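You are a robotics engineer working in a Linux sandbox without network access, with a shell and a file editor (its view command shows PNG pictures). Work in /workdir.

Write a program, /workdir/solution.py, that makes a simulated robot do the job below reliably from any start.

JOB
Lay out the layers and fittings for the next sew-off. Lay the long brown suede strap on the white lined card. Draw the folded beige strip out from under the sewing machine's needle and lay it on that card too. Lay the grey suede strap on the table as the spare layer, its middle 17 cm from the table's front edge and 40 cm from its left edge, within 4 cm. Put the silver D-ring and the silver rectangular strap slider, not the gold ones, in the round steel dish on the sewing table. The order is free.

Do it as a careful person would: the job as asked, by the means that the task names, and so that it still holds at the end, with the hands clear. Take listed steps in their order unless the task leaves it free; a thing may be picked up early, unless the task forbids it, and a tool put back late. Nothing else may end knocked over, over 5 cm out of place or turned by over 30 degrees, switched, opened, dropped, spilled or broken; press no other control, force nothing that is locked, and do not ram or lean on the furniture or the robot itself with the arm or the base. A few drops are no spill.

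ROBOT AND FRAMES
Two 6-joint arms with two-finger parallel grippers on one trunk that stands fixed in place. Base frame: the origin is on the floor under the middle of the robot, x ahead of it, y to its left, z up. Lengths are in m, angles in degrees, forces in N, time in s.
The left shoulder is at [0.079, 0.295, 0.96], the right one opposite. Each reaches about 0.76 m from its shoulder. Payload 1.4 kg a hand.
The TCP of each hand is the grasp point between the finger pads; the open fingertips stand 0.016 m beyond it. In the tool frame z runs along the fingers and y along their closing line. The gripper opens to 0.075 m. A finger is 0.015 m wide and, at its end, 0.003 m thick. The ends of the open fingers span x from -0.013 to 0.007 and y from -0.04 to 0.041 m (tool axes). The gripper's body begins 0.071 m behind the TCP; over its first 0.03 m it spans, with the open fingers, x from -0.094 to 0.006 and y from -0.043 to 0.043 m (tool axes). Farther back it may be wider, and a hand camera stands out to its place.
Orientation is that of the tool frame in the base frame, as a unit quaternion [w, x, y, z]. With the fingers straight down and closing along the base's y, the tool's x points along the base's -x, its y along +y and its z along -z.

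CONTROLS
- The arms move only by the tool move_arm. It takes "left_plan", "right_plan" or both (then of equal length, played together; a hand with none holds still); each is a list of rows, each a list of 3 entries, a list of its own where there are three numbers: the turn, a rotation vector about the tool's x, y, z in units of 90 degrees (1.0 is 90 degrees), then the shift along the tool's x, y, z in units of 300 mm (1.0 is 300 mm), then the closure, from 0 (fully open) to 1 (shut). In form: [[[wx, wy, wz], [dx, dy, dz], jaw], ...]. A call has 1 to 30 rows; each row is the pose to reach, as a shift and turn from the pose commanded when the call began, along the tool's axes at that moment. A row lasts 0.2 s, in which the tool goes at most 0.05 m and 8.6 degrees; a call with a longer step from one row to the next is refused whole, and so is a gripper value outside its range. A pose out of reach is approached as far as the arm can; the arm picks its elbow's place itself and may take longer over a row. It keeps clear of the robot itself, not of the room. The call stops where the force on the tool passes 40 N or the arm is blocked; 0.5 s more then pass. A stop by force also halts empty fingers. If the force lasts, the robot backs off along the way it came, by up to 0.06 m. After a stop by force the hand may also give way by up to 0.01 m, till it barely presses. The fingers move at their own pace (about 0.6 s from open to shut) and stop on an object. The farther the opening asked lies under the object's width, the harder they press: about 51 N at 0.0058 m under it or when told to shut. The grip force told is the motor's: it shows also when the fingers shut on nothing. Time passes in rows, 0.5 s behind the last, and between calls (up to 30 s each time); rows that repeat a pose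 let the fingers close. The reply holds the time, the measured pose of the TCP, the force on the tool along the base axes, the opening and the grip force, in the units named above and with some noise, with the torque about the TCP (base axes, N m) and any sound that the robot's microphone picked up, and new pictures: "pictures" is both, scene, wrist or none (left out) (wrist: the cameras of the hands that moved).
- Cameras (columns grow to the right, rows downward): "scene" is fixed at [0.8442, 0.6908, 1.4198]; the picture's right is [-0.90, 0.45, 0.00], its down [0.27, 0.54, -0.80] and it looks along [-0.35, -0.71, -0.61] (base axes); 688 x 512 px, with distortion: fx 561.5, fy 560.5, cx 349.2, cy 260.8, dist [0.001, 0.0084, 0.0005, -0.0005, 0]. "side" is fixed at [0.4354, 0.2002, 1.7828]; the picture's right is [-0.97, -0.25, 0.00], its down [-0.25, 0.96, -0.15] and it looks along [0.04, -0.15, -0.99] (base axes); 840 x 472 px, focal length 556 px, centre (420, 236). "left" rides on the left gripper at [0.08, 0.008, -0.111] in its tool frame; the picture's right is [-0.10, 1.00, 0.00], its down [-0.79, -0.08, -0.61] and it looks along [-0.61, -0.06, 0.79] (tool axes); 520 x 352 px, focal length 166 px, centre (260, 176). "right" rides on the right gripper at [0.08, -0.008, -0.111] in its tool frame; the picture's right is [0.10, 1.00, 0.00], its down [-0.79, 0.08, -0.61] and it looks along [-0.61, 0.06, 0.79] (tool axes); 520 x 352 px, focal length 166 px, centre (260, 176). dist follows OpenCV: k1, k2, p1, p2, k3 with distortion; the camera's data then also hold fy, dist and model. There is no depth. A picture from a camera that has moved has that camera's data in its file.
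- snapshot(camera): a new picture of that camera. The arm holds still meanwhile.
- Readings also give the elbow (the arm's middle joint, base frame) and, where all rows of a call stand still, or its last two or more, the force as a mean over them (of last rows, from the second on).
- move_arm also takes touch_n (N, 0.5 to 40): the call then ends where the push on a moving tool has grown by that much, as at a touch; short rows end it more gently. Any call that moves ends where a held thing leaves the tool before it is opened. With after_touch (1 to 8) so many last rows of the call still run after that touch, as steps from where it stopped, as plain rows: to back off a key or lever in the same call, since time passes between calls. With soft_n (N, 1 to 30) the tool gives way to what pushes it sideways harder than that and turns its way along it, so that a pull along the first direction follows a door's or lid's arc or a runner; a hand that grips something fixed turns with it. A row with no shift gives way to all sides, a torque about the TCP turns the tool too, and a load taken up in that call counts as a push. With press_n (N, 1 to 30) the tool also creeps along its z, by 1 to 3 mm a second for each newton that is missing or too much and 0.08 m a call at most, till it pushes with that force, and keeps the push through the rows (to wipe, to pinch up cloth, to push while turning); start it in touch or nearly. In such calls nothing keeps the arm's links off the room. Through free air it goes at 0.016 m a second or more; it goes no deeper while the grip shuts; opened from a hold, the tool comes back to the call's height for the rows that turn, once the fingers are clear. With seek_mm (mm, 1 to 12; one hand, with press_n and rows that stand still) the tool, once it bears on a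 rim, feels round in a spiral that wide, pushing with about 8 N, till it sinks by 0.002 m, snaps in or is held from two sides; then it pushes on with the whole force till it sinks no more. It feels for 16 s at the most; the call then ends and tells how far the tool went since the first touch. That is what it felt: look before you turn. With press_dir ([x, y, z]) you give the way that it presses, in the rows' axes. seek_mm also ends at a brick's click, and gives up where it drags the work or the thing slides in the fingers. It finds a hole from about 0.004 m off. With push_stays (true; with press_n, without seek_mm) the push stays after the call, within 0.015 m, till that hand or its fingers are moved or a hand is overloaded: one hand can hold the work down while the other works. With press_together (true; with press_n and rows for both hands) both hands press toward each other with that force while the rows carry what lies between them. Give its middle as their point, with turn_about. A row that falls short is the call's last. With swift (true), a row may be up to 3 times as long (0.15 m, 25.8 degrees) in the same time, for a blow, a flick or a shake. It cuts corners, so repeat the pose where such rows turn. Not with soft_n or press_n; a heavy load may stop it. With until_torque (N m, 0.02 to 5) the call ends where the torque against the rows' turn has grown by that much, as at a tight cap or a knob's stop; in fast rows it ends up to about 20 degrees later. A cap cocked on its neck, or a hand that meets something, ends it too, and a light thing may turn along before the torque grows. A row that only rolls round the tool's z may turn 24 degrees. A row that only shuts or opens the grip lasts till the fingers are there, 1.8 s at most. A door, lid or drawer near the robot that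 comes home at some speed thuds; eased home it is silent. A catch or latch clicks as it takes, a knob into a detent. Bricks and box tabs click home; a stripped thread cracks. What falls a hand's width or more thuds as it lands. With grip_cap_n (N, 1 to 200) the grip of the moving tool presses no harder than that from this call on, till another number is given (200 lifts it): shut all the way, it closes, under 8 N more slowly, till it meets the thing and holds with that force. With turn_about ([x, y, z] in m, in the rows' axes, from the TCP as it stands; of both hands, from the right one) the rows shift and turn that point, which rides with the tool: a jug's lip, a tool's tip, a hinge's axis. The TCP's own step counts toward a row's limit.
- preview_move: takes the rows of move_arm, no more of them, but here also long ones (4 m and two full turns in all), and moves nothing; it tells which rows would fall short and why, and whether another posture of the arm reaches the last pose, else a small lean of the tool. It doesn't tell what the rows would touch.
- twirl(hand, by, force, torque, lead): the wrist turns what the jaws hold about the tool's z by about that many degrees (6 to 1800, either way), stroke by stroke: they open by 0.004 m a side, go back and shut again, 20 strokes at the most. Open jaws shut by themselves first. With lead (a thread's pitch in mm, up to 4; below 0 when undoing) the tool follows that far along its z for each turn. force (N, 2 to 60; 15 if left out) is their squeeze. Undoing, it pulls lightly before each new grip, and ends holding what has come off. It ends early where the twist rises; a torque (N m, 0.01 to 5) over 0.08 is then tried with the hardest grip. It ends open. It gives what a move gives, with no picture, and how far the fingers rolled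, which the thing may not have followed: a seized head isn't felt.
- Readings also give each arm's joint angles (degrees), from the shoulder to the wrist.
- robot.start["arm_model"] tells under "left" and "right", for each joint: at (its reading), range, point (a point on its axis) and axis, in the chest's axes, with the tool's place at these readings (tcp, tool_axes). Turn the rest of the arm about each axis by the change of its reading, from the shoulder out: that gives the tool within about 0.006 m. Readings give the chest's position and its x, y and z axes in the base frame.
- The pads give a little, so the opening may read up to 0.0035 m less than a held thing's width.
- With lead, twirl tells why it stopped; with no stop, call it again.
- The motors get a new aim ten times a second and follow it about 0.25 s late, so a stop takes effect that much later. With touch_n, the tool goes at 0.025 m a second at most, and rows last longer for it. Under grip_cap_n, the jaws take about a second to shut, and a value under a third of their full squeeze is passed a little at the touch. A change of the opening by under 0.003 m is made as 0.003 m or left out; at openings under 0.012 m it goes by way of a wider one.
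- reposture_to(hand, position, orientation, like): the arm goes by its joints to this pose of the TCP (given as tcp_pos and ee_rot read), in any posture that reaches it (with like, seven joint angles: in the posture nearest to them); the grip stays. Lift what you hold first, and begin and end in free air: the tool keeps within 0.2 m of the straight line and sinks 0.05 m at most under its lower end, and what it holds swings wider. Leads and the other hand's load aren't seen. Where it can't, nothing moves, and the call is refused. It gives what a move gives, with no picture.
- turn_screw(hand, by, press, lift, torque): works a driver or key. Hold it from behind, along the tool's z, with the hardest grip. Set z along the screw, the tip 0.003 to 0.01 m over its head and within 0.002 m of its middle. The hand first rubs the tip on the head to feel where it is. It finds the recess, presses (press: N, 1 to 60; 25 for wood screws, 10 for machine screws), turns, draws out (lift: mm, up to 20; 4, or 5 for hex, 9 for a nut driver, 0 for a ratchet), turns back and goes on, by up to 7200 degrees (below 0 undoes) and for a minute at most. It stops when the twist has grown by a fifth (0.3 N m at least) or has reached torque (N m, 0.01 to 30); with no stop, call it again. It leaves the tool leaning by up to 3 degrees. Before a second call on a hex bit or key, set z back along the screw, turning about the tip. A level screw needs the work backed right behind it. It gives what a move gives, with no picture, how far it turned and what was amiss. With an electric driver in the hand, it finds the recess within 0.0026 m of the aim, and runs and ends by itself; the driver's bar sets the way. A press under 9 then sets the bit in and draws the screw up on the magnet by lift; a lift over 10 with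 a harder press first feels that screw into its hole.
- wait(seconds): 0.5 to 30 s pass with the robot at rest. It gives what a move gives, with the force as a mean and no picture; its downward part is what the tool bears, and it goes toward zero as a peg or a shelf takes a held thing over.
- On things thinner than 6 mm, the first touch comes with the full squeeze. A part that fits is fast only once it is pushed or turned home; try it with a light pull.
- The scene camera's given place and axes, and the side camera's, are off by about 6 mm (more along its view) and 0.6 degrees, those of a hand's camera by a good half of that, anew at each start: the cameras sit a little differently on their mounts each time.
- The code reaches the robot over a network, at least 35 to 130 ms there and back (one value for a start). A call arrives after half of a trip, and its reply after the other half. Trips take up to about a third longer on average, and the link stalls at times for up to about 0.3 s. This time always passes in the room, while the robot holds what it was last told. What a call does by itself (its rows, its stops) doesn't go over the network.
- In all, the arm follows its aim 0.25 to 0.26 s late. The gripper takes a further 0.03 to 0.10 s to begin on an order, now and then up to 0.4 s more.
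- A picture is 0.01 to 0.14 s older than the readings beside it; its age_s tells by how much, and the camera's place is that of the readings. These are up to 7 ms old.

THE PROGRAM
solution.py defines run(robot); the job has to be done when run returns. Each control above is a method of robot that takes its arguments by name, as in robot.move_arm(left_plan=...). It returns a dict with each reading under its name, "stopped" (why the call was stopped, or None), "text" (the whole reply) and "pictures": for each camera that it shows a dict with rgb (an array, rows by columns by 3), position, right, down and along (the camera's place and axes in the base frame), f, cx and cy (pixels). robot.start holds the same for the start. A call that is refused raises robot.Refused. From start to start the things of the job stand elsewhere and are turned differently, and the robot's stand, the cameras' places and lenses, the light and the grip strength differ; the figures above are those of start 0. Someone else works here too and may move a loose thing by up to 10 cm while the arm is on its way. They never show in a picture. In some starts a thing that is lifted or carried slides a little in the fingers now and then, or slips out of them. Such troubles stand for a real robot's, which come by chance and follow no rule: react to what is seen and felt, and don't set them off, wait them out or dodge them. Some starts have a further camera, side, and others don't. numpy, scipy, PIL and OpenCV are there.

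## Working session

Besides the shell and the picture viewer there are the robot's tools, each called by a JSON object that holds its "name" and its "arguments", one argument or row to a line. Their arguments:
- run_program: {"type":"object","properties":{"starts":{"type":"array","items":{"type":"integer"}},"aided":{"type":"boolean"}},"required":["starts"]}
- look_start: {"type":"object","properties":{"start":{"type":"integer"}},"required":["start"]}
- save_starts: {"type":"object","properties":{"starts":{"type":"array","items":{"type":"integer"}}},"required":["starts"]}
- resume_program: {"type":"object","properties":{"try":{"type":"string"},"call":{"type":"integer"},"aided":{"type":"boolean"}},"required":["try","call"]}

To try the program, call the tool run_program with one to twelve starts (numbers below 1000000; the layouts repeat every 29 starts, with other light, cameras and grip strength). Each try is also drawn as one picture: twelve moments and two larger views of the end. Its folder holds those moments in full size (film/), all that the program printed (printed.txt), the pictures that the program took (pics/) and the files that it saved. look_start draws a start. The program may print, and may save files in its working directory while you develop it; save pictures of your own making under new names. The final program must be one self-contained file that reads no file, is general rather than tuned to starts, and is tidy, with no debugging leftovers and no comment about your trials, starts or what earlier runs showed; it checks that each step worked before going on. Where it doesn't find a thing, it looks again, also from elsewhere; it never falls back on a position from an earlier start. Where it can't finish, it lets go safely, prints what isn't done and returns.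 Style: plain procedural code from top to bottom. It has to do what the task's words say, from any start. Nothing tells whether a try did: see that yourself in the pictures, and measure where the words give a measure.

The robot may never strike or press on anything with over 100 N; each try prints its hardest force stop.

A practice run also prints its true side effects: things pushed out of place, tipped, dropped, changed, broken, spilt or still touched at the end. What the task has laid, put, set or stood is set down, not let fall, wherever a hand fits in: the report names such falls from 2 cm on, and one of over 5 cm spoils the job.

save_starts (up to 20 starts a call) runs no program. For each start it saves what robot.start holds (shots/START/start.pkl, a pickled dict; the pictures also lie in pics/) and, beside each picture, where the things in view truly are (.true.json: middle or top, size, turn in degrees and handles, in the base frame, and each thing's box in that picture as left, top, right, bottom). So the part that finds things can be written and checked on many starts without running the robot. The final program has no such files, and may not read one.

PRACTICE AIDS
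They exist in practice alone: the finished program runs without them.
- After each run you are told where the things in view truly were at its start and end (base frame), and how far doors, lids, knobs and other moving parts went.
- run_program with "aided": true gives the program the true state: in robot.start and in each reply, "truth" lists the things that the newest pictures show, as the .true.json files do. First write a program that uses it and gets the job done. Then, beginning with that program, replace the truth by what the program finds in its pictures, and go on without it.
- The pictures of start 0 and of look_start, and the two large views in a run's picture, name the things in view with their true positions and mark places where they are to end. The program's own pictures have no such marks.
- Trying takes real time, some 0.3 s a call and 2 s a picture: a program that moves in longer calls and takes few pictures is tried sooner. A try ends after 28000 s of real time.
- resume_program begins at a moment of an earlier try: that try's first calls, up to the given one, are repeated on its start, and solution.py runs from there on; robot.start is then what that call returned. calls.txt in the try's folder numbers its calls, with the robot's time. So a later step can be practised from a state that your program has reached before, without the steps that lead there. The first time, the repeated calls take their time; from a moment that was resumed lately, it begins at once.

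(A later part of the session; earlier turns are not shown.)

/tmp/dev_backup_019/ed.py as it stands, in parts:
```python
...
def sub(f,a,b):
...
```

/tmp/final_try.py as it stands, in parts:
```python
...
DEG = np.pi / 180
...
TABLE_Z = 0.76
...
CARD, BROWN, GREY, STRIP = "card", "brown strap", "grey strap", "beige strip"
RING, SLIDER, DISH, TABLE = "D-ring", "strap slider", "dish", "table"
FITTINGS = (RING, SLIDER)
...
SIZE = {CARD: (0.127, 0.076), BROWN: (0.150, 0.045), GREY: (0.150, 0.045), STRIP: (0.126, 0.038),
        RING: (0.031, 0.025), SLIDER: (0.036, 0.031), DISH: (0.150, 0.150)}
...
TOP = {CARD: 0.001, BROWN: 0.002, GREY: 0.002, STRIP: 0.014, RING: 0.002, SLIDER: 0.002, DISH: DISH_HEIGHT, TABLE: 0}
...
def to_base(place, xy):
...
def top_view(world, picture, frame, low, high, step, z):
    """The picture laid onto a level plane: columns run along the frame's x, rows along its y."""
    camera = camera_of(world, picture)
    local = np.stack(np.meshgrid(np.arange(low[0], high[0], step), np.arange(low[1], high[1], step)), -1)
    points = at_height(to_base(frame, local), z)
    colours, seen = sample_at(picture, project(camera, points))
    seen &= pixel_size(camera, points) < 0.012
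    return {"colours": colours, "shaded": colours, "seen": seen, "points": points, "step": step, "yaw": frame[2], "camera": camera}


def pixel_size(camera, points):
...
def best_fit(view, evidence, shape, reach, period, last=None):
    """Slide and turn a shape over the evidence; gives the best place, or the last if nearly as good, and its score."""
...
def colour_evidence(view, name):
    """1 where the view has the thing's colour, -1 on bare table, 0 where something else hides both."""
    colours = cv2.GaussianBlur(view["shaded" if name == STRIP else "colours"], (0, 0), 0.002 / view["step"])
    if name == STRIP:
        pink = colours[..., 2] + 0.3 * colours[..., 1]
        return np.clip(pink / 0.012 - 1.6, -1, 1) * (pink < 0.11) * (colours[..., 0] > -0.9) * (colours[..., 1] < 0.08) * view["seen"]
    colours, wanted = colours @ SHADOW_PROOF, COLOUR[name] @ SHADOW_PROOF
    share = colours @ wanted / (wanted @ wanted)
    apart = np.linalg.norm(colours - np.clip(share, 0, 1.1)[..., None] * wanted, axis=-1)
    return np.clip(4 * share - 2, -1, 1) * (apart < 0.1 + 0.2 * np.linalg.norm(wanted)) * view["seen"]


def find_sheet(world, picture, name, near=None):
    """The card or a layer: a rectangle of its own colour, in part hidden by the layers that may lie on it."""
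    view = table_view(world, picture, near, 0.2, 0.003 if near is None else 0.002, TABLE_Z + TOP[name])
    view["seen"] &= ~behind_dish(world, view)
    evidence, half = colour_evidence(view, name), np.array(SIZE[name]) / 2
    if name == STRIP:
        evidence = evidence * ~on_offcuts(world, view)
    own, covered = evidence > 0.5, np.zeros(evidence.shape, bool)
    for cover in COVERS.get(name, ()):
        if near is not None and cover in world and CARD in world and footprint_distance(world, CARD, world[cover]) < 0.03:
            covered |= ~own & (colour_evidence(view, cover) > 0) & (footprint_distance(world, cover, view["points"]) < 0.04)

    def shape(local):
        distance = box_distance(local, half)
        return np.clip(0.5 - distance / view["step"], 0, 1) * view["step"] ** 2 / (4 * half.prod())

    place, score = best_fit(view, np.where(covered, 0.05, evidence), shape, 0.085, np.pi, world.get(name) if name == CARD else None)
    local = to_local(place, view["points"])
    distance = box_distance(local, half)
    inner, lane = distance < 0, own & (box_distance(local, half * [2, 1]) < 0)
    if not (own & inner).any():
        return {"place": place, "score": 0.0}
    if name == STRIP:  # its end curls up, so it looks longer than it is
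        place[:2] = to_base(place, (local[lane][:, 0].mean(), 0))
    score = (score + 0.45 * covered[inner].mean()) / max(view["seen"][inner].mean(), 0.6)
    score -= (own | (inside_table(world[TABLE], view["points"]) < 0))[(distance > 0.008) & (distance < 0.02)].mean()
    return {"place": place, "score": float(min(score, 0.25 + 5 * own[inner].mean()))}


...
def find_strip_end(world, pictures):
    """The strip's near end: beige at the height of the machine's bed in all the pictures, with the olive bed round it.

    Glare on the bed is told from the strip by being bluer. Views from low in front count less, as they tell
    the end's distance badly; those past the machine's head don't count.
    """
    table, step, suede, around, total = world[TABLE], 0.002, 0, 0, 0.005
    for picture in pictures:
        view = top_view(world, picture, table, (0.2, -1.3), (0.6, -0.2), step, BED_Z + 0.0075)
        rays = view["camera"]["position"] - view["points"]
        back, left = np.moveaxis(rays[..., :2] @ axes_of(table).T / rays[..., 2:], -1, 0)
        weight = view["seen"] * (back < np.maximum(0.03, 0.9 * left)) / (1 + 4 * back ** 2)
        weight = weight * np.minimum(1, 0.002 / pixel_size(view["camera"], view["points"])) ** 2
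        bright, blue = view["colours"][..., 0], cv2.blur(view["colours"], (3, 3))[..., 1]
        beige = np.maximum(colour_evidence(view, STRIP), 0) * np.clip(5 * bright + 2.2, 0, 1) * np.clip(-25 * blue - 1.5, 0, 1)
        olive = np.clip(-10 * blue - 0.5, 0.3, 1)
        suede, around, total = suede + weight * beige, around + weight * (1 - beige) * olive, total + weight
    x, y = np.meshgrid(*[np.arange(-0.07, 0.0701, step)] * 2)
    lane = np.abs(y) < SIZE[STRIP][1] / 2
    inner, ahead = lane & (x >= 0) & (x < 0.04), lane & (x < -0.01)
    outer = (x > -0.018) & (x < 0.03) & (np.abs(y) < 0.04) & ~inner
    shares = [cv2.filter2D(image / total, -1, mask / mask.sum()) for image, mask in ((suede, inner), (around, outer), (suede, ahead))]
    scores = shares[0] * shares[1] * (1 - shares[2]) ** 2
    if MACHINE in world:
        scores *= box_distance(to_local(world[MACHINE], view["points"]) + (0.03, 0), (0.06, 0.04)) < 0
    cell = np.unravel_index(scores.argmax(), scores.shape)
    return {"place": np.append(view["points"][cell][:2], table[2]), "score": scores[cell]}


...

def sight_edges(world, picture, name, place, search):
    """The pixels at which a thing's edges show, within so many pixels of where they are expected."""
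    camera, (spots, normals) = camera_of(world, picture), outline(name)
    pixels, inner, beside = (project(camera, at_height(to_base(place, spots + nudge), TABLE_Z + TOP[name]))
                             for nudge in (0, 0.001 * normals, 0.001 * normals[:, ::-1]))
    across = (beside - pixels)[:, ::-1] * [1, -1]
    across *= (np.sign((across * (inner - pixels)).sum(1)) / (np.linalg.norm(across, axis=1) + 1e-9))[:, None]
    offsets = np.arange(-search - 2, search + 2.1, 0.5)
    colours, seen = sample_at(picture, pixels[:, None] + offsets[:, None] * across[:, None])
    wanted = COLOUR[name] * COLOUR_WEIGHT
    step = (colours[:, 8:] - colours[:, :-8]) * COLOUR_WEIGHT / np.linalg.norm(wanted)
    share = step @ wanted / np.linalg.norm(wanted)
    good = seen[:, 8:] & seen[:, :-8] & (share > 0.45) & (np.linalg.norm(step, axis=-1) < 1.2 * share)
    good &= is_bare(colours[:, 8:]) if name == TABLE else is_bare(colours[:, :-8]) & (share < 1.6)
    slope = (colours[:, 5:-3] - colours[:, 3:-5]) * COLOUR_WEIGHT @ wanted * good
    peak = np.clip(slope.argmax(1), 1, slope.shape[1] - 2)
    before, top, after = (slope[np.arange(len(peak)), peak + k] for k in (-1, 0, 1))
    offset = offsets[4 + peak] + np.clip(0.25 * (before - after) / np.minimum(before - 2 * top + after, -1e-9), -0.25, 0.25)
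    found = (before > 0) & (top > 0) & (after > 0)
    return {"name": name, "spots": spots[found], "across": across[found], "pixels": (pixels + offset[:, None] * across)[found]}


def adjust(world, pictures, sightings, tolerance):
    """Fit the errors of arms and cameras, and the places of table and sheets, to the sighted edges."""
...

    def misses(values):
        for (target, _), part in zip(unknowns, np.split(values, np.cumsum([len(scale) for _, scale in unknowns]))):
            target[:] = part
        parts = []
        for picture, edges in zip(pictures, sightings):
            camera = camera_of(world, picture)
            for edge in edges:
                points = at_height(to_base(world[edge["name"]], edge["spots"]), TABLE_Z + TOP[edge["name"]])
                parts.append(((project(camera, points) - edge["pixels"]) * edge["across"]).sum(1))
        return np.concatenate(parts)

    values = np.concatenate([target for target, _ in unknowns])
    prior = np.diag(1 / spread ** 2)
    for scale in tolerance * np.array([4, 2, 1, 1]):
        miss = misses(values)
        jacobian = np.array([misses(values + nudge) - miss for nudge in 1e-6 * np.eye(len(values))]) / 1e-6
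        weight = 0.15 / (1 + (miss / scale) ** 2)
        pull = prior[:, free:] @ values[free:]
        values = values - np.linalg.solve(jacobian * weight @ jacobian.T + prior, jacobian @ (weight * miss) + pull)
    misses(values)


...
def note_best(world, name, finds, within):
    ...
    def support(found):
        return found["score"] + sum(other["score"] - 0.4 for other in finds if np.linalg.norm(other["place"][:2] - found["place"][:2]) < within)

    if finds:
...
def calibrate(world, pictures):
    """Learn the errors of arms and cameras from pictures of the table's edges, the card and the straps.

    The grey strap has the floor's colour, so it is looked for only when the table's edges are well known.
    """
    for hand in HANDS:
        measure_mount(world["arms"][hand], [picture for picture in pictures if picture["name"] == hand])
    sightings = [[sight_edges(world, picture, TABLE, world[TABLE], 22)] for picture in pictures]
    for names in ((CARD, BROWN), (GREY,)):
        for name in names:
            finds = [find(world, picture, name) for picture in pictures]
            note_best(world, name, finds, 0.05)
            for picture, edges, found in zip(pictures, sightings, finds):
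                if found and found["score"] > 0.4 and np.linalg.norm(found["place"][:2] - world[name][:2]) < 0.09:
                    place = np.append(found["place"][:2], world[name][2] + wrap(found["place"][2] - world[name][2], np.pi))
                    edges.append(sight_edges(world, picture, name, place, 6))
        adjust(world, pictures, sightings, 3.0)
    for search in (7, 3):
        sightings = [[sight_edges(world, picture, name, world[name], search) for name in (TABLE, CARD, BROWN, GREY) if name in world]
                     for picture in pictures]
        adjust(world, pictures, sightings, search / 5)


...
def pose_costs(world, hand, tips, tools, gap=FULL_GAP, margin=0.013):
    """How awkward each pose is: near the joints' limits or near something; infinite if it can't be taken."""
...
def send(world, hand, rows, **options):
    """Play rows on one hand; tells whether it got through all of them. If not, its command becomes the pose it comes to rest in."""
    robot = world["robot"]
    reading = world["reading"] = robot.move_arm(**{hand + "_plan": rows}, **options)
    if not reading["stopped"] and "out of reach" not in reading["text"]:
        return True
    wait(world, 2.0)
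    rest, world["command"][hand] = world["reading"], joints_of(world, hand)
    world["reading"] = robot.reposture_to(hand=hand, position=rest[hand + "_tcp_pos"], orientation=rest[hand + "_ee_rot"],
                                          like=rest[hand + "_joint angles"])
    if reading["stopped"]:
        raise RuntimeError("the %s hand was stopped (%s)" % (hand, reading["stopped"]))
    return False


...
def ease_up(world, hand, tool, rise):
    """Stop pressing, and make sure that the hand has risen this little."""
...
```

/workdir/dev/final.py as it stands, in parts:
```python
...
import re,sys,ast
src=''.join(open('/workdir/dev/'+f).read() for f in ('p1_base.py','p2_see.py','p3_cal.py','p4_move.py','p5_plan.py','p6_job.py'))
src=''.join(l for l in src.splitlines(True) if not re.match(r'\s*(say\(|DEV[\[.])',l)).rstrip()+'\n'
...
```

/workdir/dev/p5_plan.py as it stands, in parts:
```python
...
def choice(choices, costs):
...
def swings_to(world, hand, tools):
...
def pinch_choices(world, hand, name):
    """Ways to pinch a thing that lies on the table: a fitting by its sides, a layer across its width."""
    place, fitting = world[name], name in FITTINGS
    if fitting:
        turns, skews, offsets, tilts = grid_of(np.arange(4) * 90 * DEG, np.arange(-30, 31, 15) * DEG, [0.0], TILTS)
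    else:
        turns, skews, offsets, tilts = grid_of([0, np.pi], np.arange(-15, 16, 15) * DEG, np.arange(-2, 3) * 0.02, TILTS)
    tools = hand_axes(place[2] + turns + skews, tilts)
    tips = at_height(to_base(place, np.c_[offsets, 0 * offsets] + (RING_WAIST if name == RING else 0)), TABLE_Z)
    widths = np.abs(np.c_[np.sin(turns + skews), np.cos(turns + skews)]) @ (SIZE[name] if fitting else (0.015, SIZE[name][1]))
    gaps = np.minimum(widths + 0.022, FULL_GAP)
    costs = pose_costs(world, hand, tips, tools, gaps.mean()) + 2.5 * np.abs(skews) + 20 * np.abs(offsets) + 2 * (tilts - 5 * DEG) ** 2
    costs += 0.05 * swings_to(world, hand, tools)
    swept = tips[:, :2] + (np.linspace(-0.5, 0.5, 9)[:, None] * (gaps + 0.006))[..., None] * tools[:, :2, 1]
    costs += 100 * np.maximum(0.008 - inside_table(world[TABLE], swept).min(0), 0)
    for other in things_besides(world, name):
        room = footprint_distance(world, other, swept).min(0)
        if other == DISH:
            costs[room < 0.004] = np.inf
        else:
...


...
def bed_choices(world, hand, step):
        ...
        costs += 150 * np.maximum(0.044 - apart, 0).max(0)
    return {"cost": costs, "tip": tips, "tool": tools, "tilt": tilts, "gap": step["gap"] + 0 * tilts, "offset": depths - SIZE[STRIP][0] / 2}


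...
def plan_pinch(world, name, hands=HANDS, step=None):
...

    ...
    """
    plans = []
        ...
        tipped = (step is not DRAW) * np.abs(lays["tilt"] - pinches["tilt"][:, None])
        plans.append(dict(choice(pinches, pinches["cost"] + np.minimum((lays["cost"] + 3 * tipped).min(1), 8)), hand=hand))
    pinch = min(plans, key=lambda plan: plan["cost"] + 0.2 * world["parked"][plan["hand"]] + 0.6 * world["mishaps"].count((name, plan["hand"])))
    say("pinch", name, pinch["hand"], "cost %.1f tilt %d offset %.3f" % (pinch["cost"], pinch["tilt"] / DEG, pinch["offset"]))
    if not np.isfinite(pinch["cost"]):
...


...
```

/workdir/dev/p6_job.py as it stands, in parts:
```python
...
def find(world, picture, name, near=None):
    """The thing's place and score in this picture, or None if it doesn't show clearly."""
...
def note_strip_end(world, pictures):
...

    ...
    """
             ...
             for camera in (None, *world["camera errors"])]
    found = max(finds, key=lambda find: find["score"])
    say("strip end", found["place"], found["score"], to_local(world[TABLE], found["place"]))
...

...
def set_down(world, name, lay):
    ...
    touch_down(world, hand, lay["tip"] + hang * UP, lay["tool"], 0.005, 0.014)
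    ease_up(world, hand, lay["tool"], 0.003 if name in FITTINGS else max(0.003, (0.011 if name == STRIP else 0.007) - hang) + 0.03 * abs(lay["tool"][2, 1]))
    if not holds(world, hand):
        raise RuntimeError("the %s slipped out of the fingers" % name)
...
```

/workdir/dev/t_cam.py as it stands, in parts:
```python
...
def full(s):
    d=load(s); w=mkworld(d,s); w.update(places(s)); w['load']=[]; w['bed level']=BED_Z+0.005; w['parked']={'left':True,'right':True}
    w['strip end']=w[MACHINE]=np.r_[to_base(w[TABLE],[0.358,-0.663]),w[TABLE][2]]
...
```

```bash
cd /workdir/dev && python3 - <<'E'
from ed import *
sub('p3_cal.py','def sight_edges(world, picture, name, place, search):','def sight_edges(world, picture, name, place, within):')
sub('p3_cal.py','to_base(place, spots + nudge), TABLE_Z + TOP[name]))\n                             for nudge in','to_base(place, spots + shift), TABLE_Z + TOP[name]))\n                             for shift in')
sub('p3_cal.py','np.arange(-search - 2, search + 2.1, 0.5)','np.arange(-within - 2, within + 2.1, 0.5)')
sub('p3_cal.py','misses(values + nudge) - miss for nudge in','misses(values + change) - miss for change in')
sub('p3_cal.py','''    for search in (7, 3):
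        sightings = [[sight_edges(world, picture, name, world[name], search) for name in (TABLE, CARD, BROWN, GREY) if name in world]
                     for picture in pictures]
        adjust(world, pictures, sightings, search / 5)
''','''    names = [name for name in (TABLE, CARD, BROWN, GREY) if name in world]
    for within in (7, 3):
        sightings = [[sight_edges(world, picture, name, world[name], within) for name in names] for picture in pictures]
        adjust(world, pictures, sightings, within / 5)
''')
sub('p3_cal.py','''        return found["score"] + sum(other["score"] - 0.4 for other in finds if np.linalg.norm(other["place"][:2] - found["place"][:2]) < within)
''','''        near = [other for other in finds if np.linalg.norm(other["place"][:2] - found["place"][:2]) < within]
        return found["score"] + sum(other["score"] - 0.4 for other in near)
''')
sub('p3_cal.py','''    misses(values)
''','''    misses(values)  # leaves the fitted values in the world
''')
sub('p6_job.py','key=lambda find: find["score"])','key=lambda each: each["score"])')
sub('p2_see.py','''    return {"colours": colours, "shaded": colours, "seen": seen, "points": points, "step": step, "yaw": frame[2], "camera": camera}
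''','''    return {"colours": colours, "shaded": colours, "seen": seen, "points": points, "step": step, "yaw": frame[2],
            "camera": camera}
''')
sub('p2_see.py','''        return np.clip(pink / 0.012 - 1.6, -1, 1) * (pink < 0.11) * (colours[..., 0] > -0.9) * (colours[..., 1] < 0.08) * view["seen"]
''','''        telling = (pink < 0.11) & (colours[..., 0] > -0.9) & (colours[..., 1] < 0.08) & view["seen"]
        return np.clip(pink / 0.012 - 1.6, -1, 1) * telling
''')
sub('p2_see.py','''    place, score = best_fit(view, np.where(covered, 0.05, evidence), shape, 0.085, np.pi, world.get(name) if name == CARD else None)
''','''    last = world.get(name) if name == CARD else None
    place, score = best_fit(view, np.where(covered, 0.05, evidence), shape, 0.085, np.pi, last)
''')
sub('p2_see.py','''    shares = [cv2.filter2D(image / total, -1, mask / mask.sum()) for image, mask in ((suede, inner), (around, outer), (suede, ahead))]
''','''    shares = [cv2.filter2D(image / total, -1, mask / mask.sum())
              for image, mask in ((suede, inner), (around, outer), (suede, ahead))]
''')
sub('p4_move.py','''    """Play rows on one hand; tells whether it got through all of them. If not, its command becomes the pose it comes to rest in."""
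''','''    """Play rows on one hand; tells whether it got through all of them.

    If it didn't, its command is set to the pose that it comes to rest in.
    """
''')
sub('p5_plan.py','''    costs = pose_costs(world, hand, tips, tools, gaps.mean()) + 2.5 * np.abs(skews) + 20 * np.abs(offsets) + 2 * (tilts - 5 * DEG) ** 2
    costs += 0.05 * swings_to(world, hand, tools)
''','''    costs = pose_costs(world, hand, tips, tools, gaps.mean()) + 0.05 * swings_to(world, hand, tools)
    costs += 2.5 * np.abs(skews) + 20 * np.abs(offsets) + 2 * (tilts - 5 * DEG) ** 2
''')
sub('p5_plan.py','''    return {"cost": costs, "tip": tips, "tool": tools, "tilt": tilts, "gap": step["gap"] + 0 * tilts, "offset": depths - SIZE[STRIP][0] / 2}
''','''    gaps, offsets = np.full(len(tips), step["gap"]), depths - SIZE[STRIP][0] / 2
    return {"cost": costs, "tip": tips, "tool": tools, "tilt": tilts, "gap": gaps, "offset": offsets}
''')
sub('p5_plan.py','''        plans.append(dict(choice(pinches, pinches["cost"] + np.minimum((lays["cost"] + 3 * tipped).min(1), 8)), hand=hand))
    pinch = min(plans, key=lambda plan: plan["cost"] + 0.2 * world["parked"][plan["hand"]] + 0.6 * world["mishaps"].count((name, plan["hand"])))
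''','''        costs = pinches["cost"] + np.minimum((lays["cost"] + 3 * tipped).min(1), 8)
        costs += 0.2 * world["parked"][hand] + 0.6 * world["mishaps"].count((name, hand))
        plans.append(dict(choice(pinches, costs), hand=hand))
    pinch = min(plans, key=lambda plan: plan["cost"])
''')
sub('p6_job.py','''    ease_up(world, hand, lay["tool"], 0.003 if name in FITTINGS else max(0.003, (0.011 if name == STRIP else 0.007) - hang) + 0.03 * abs(lay["tool"][2, 1]))
''','''    clearance = max(0.003, (0.011 if name == STRIP else 0.007) - hang) + 0.03 * abs(lay["tool"][2, 1])
    ease_up(world, hand, lay["tool"], 0.003 if name in FITTINGS else clearance)
''')
E
python3 final.py /tmp/final_try.py; sed -i "s/w\['load'\]=\[\];/w['load']=[]; w['mishaps']=[];/" t_plan.py t_cam.py; python3 t_plan.py 0 4 7 13; ./build.sh
```

```text
1440 lines; longest 129 ; over 130: 0 ; triple blanks 0
 4 l 2.0 d14 t72 s-15 | l 1.7 d34 t60 s-5 | lay 0.9 t45 turn 0 3s
 7 l 0.6 d12 t64 s0 | l 1.0 d34 t42 s0 | lay 1.0 t35 turn 0 3s
13 r 1.7 d12 t72 s10 | r 1.7 d34 t58 s5 | lay 0.8 t45 turn 0 3s
```

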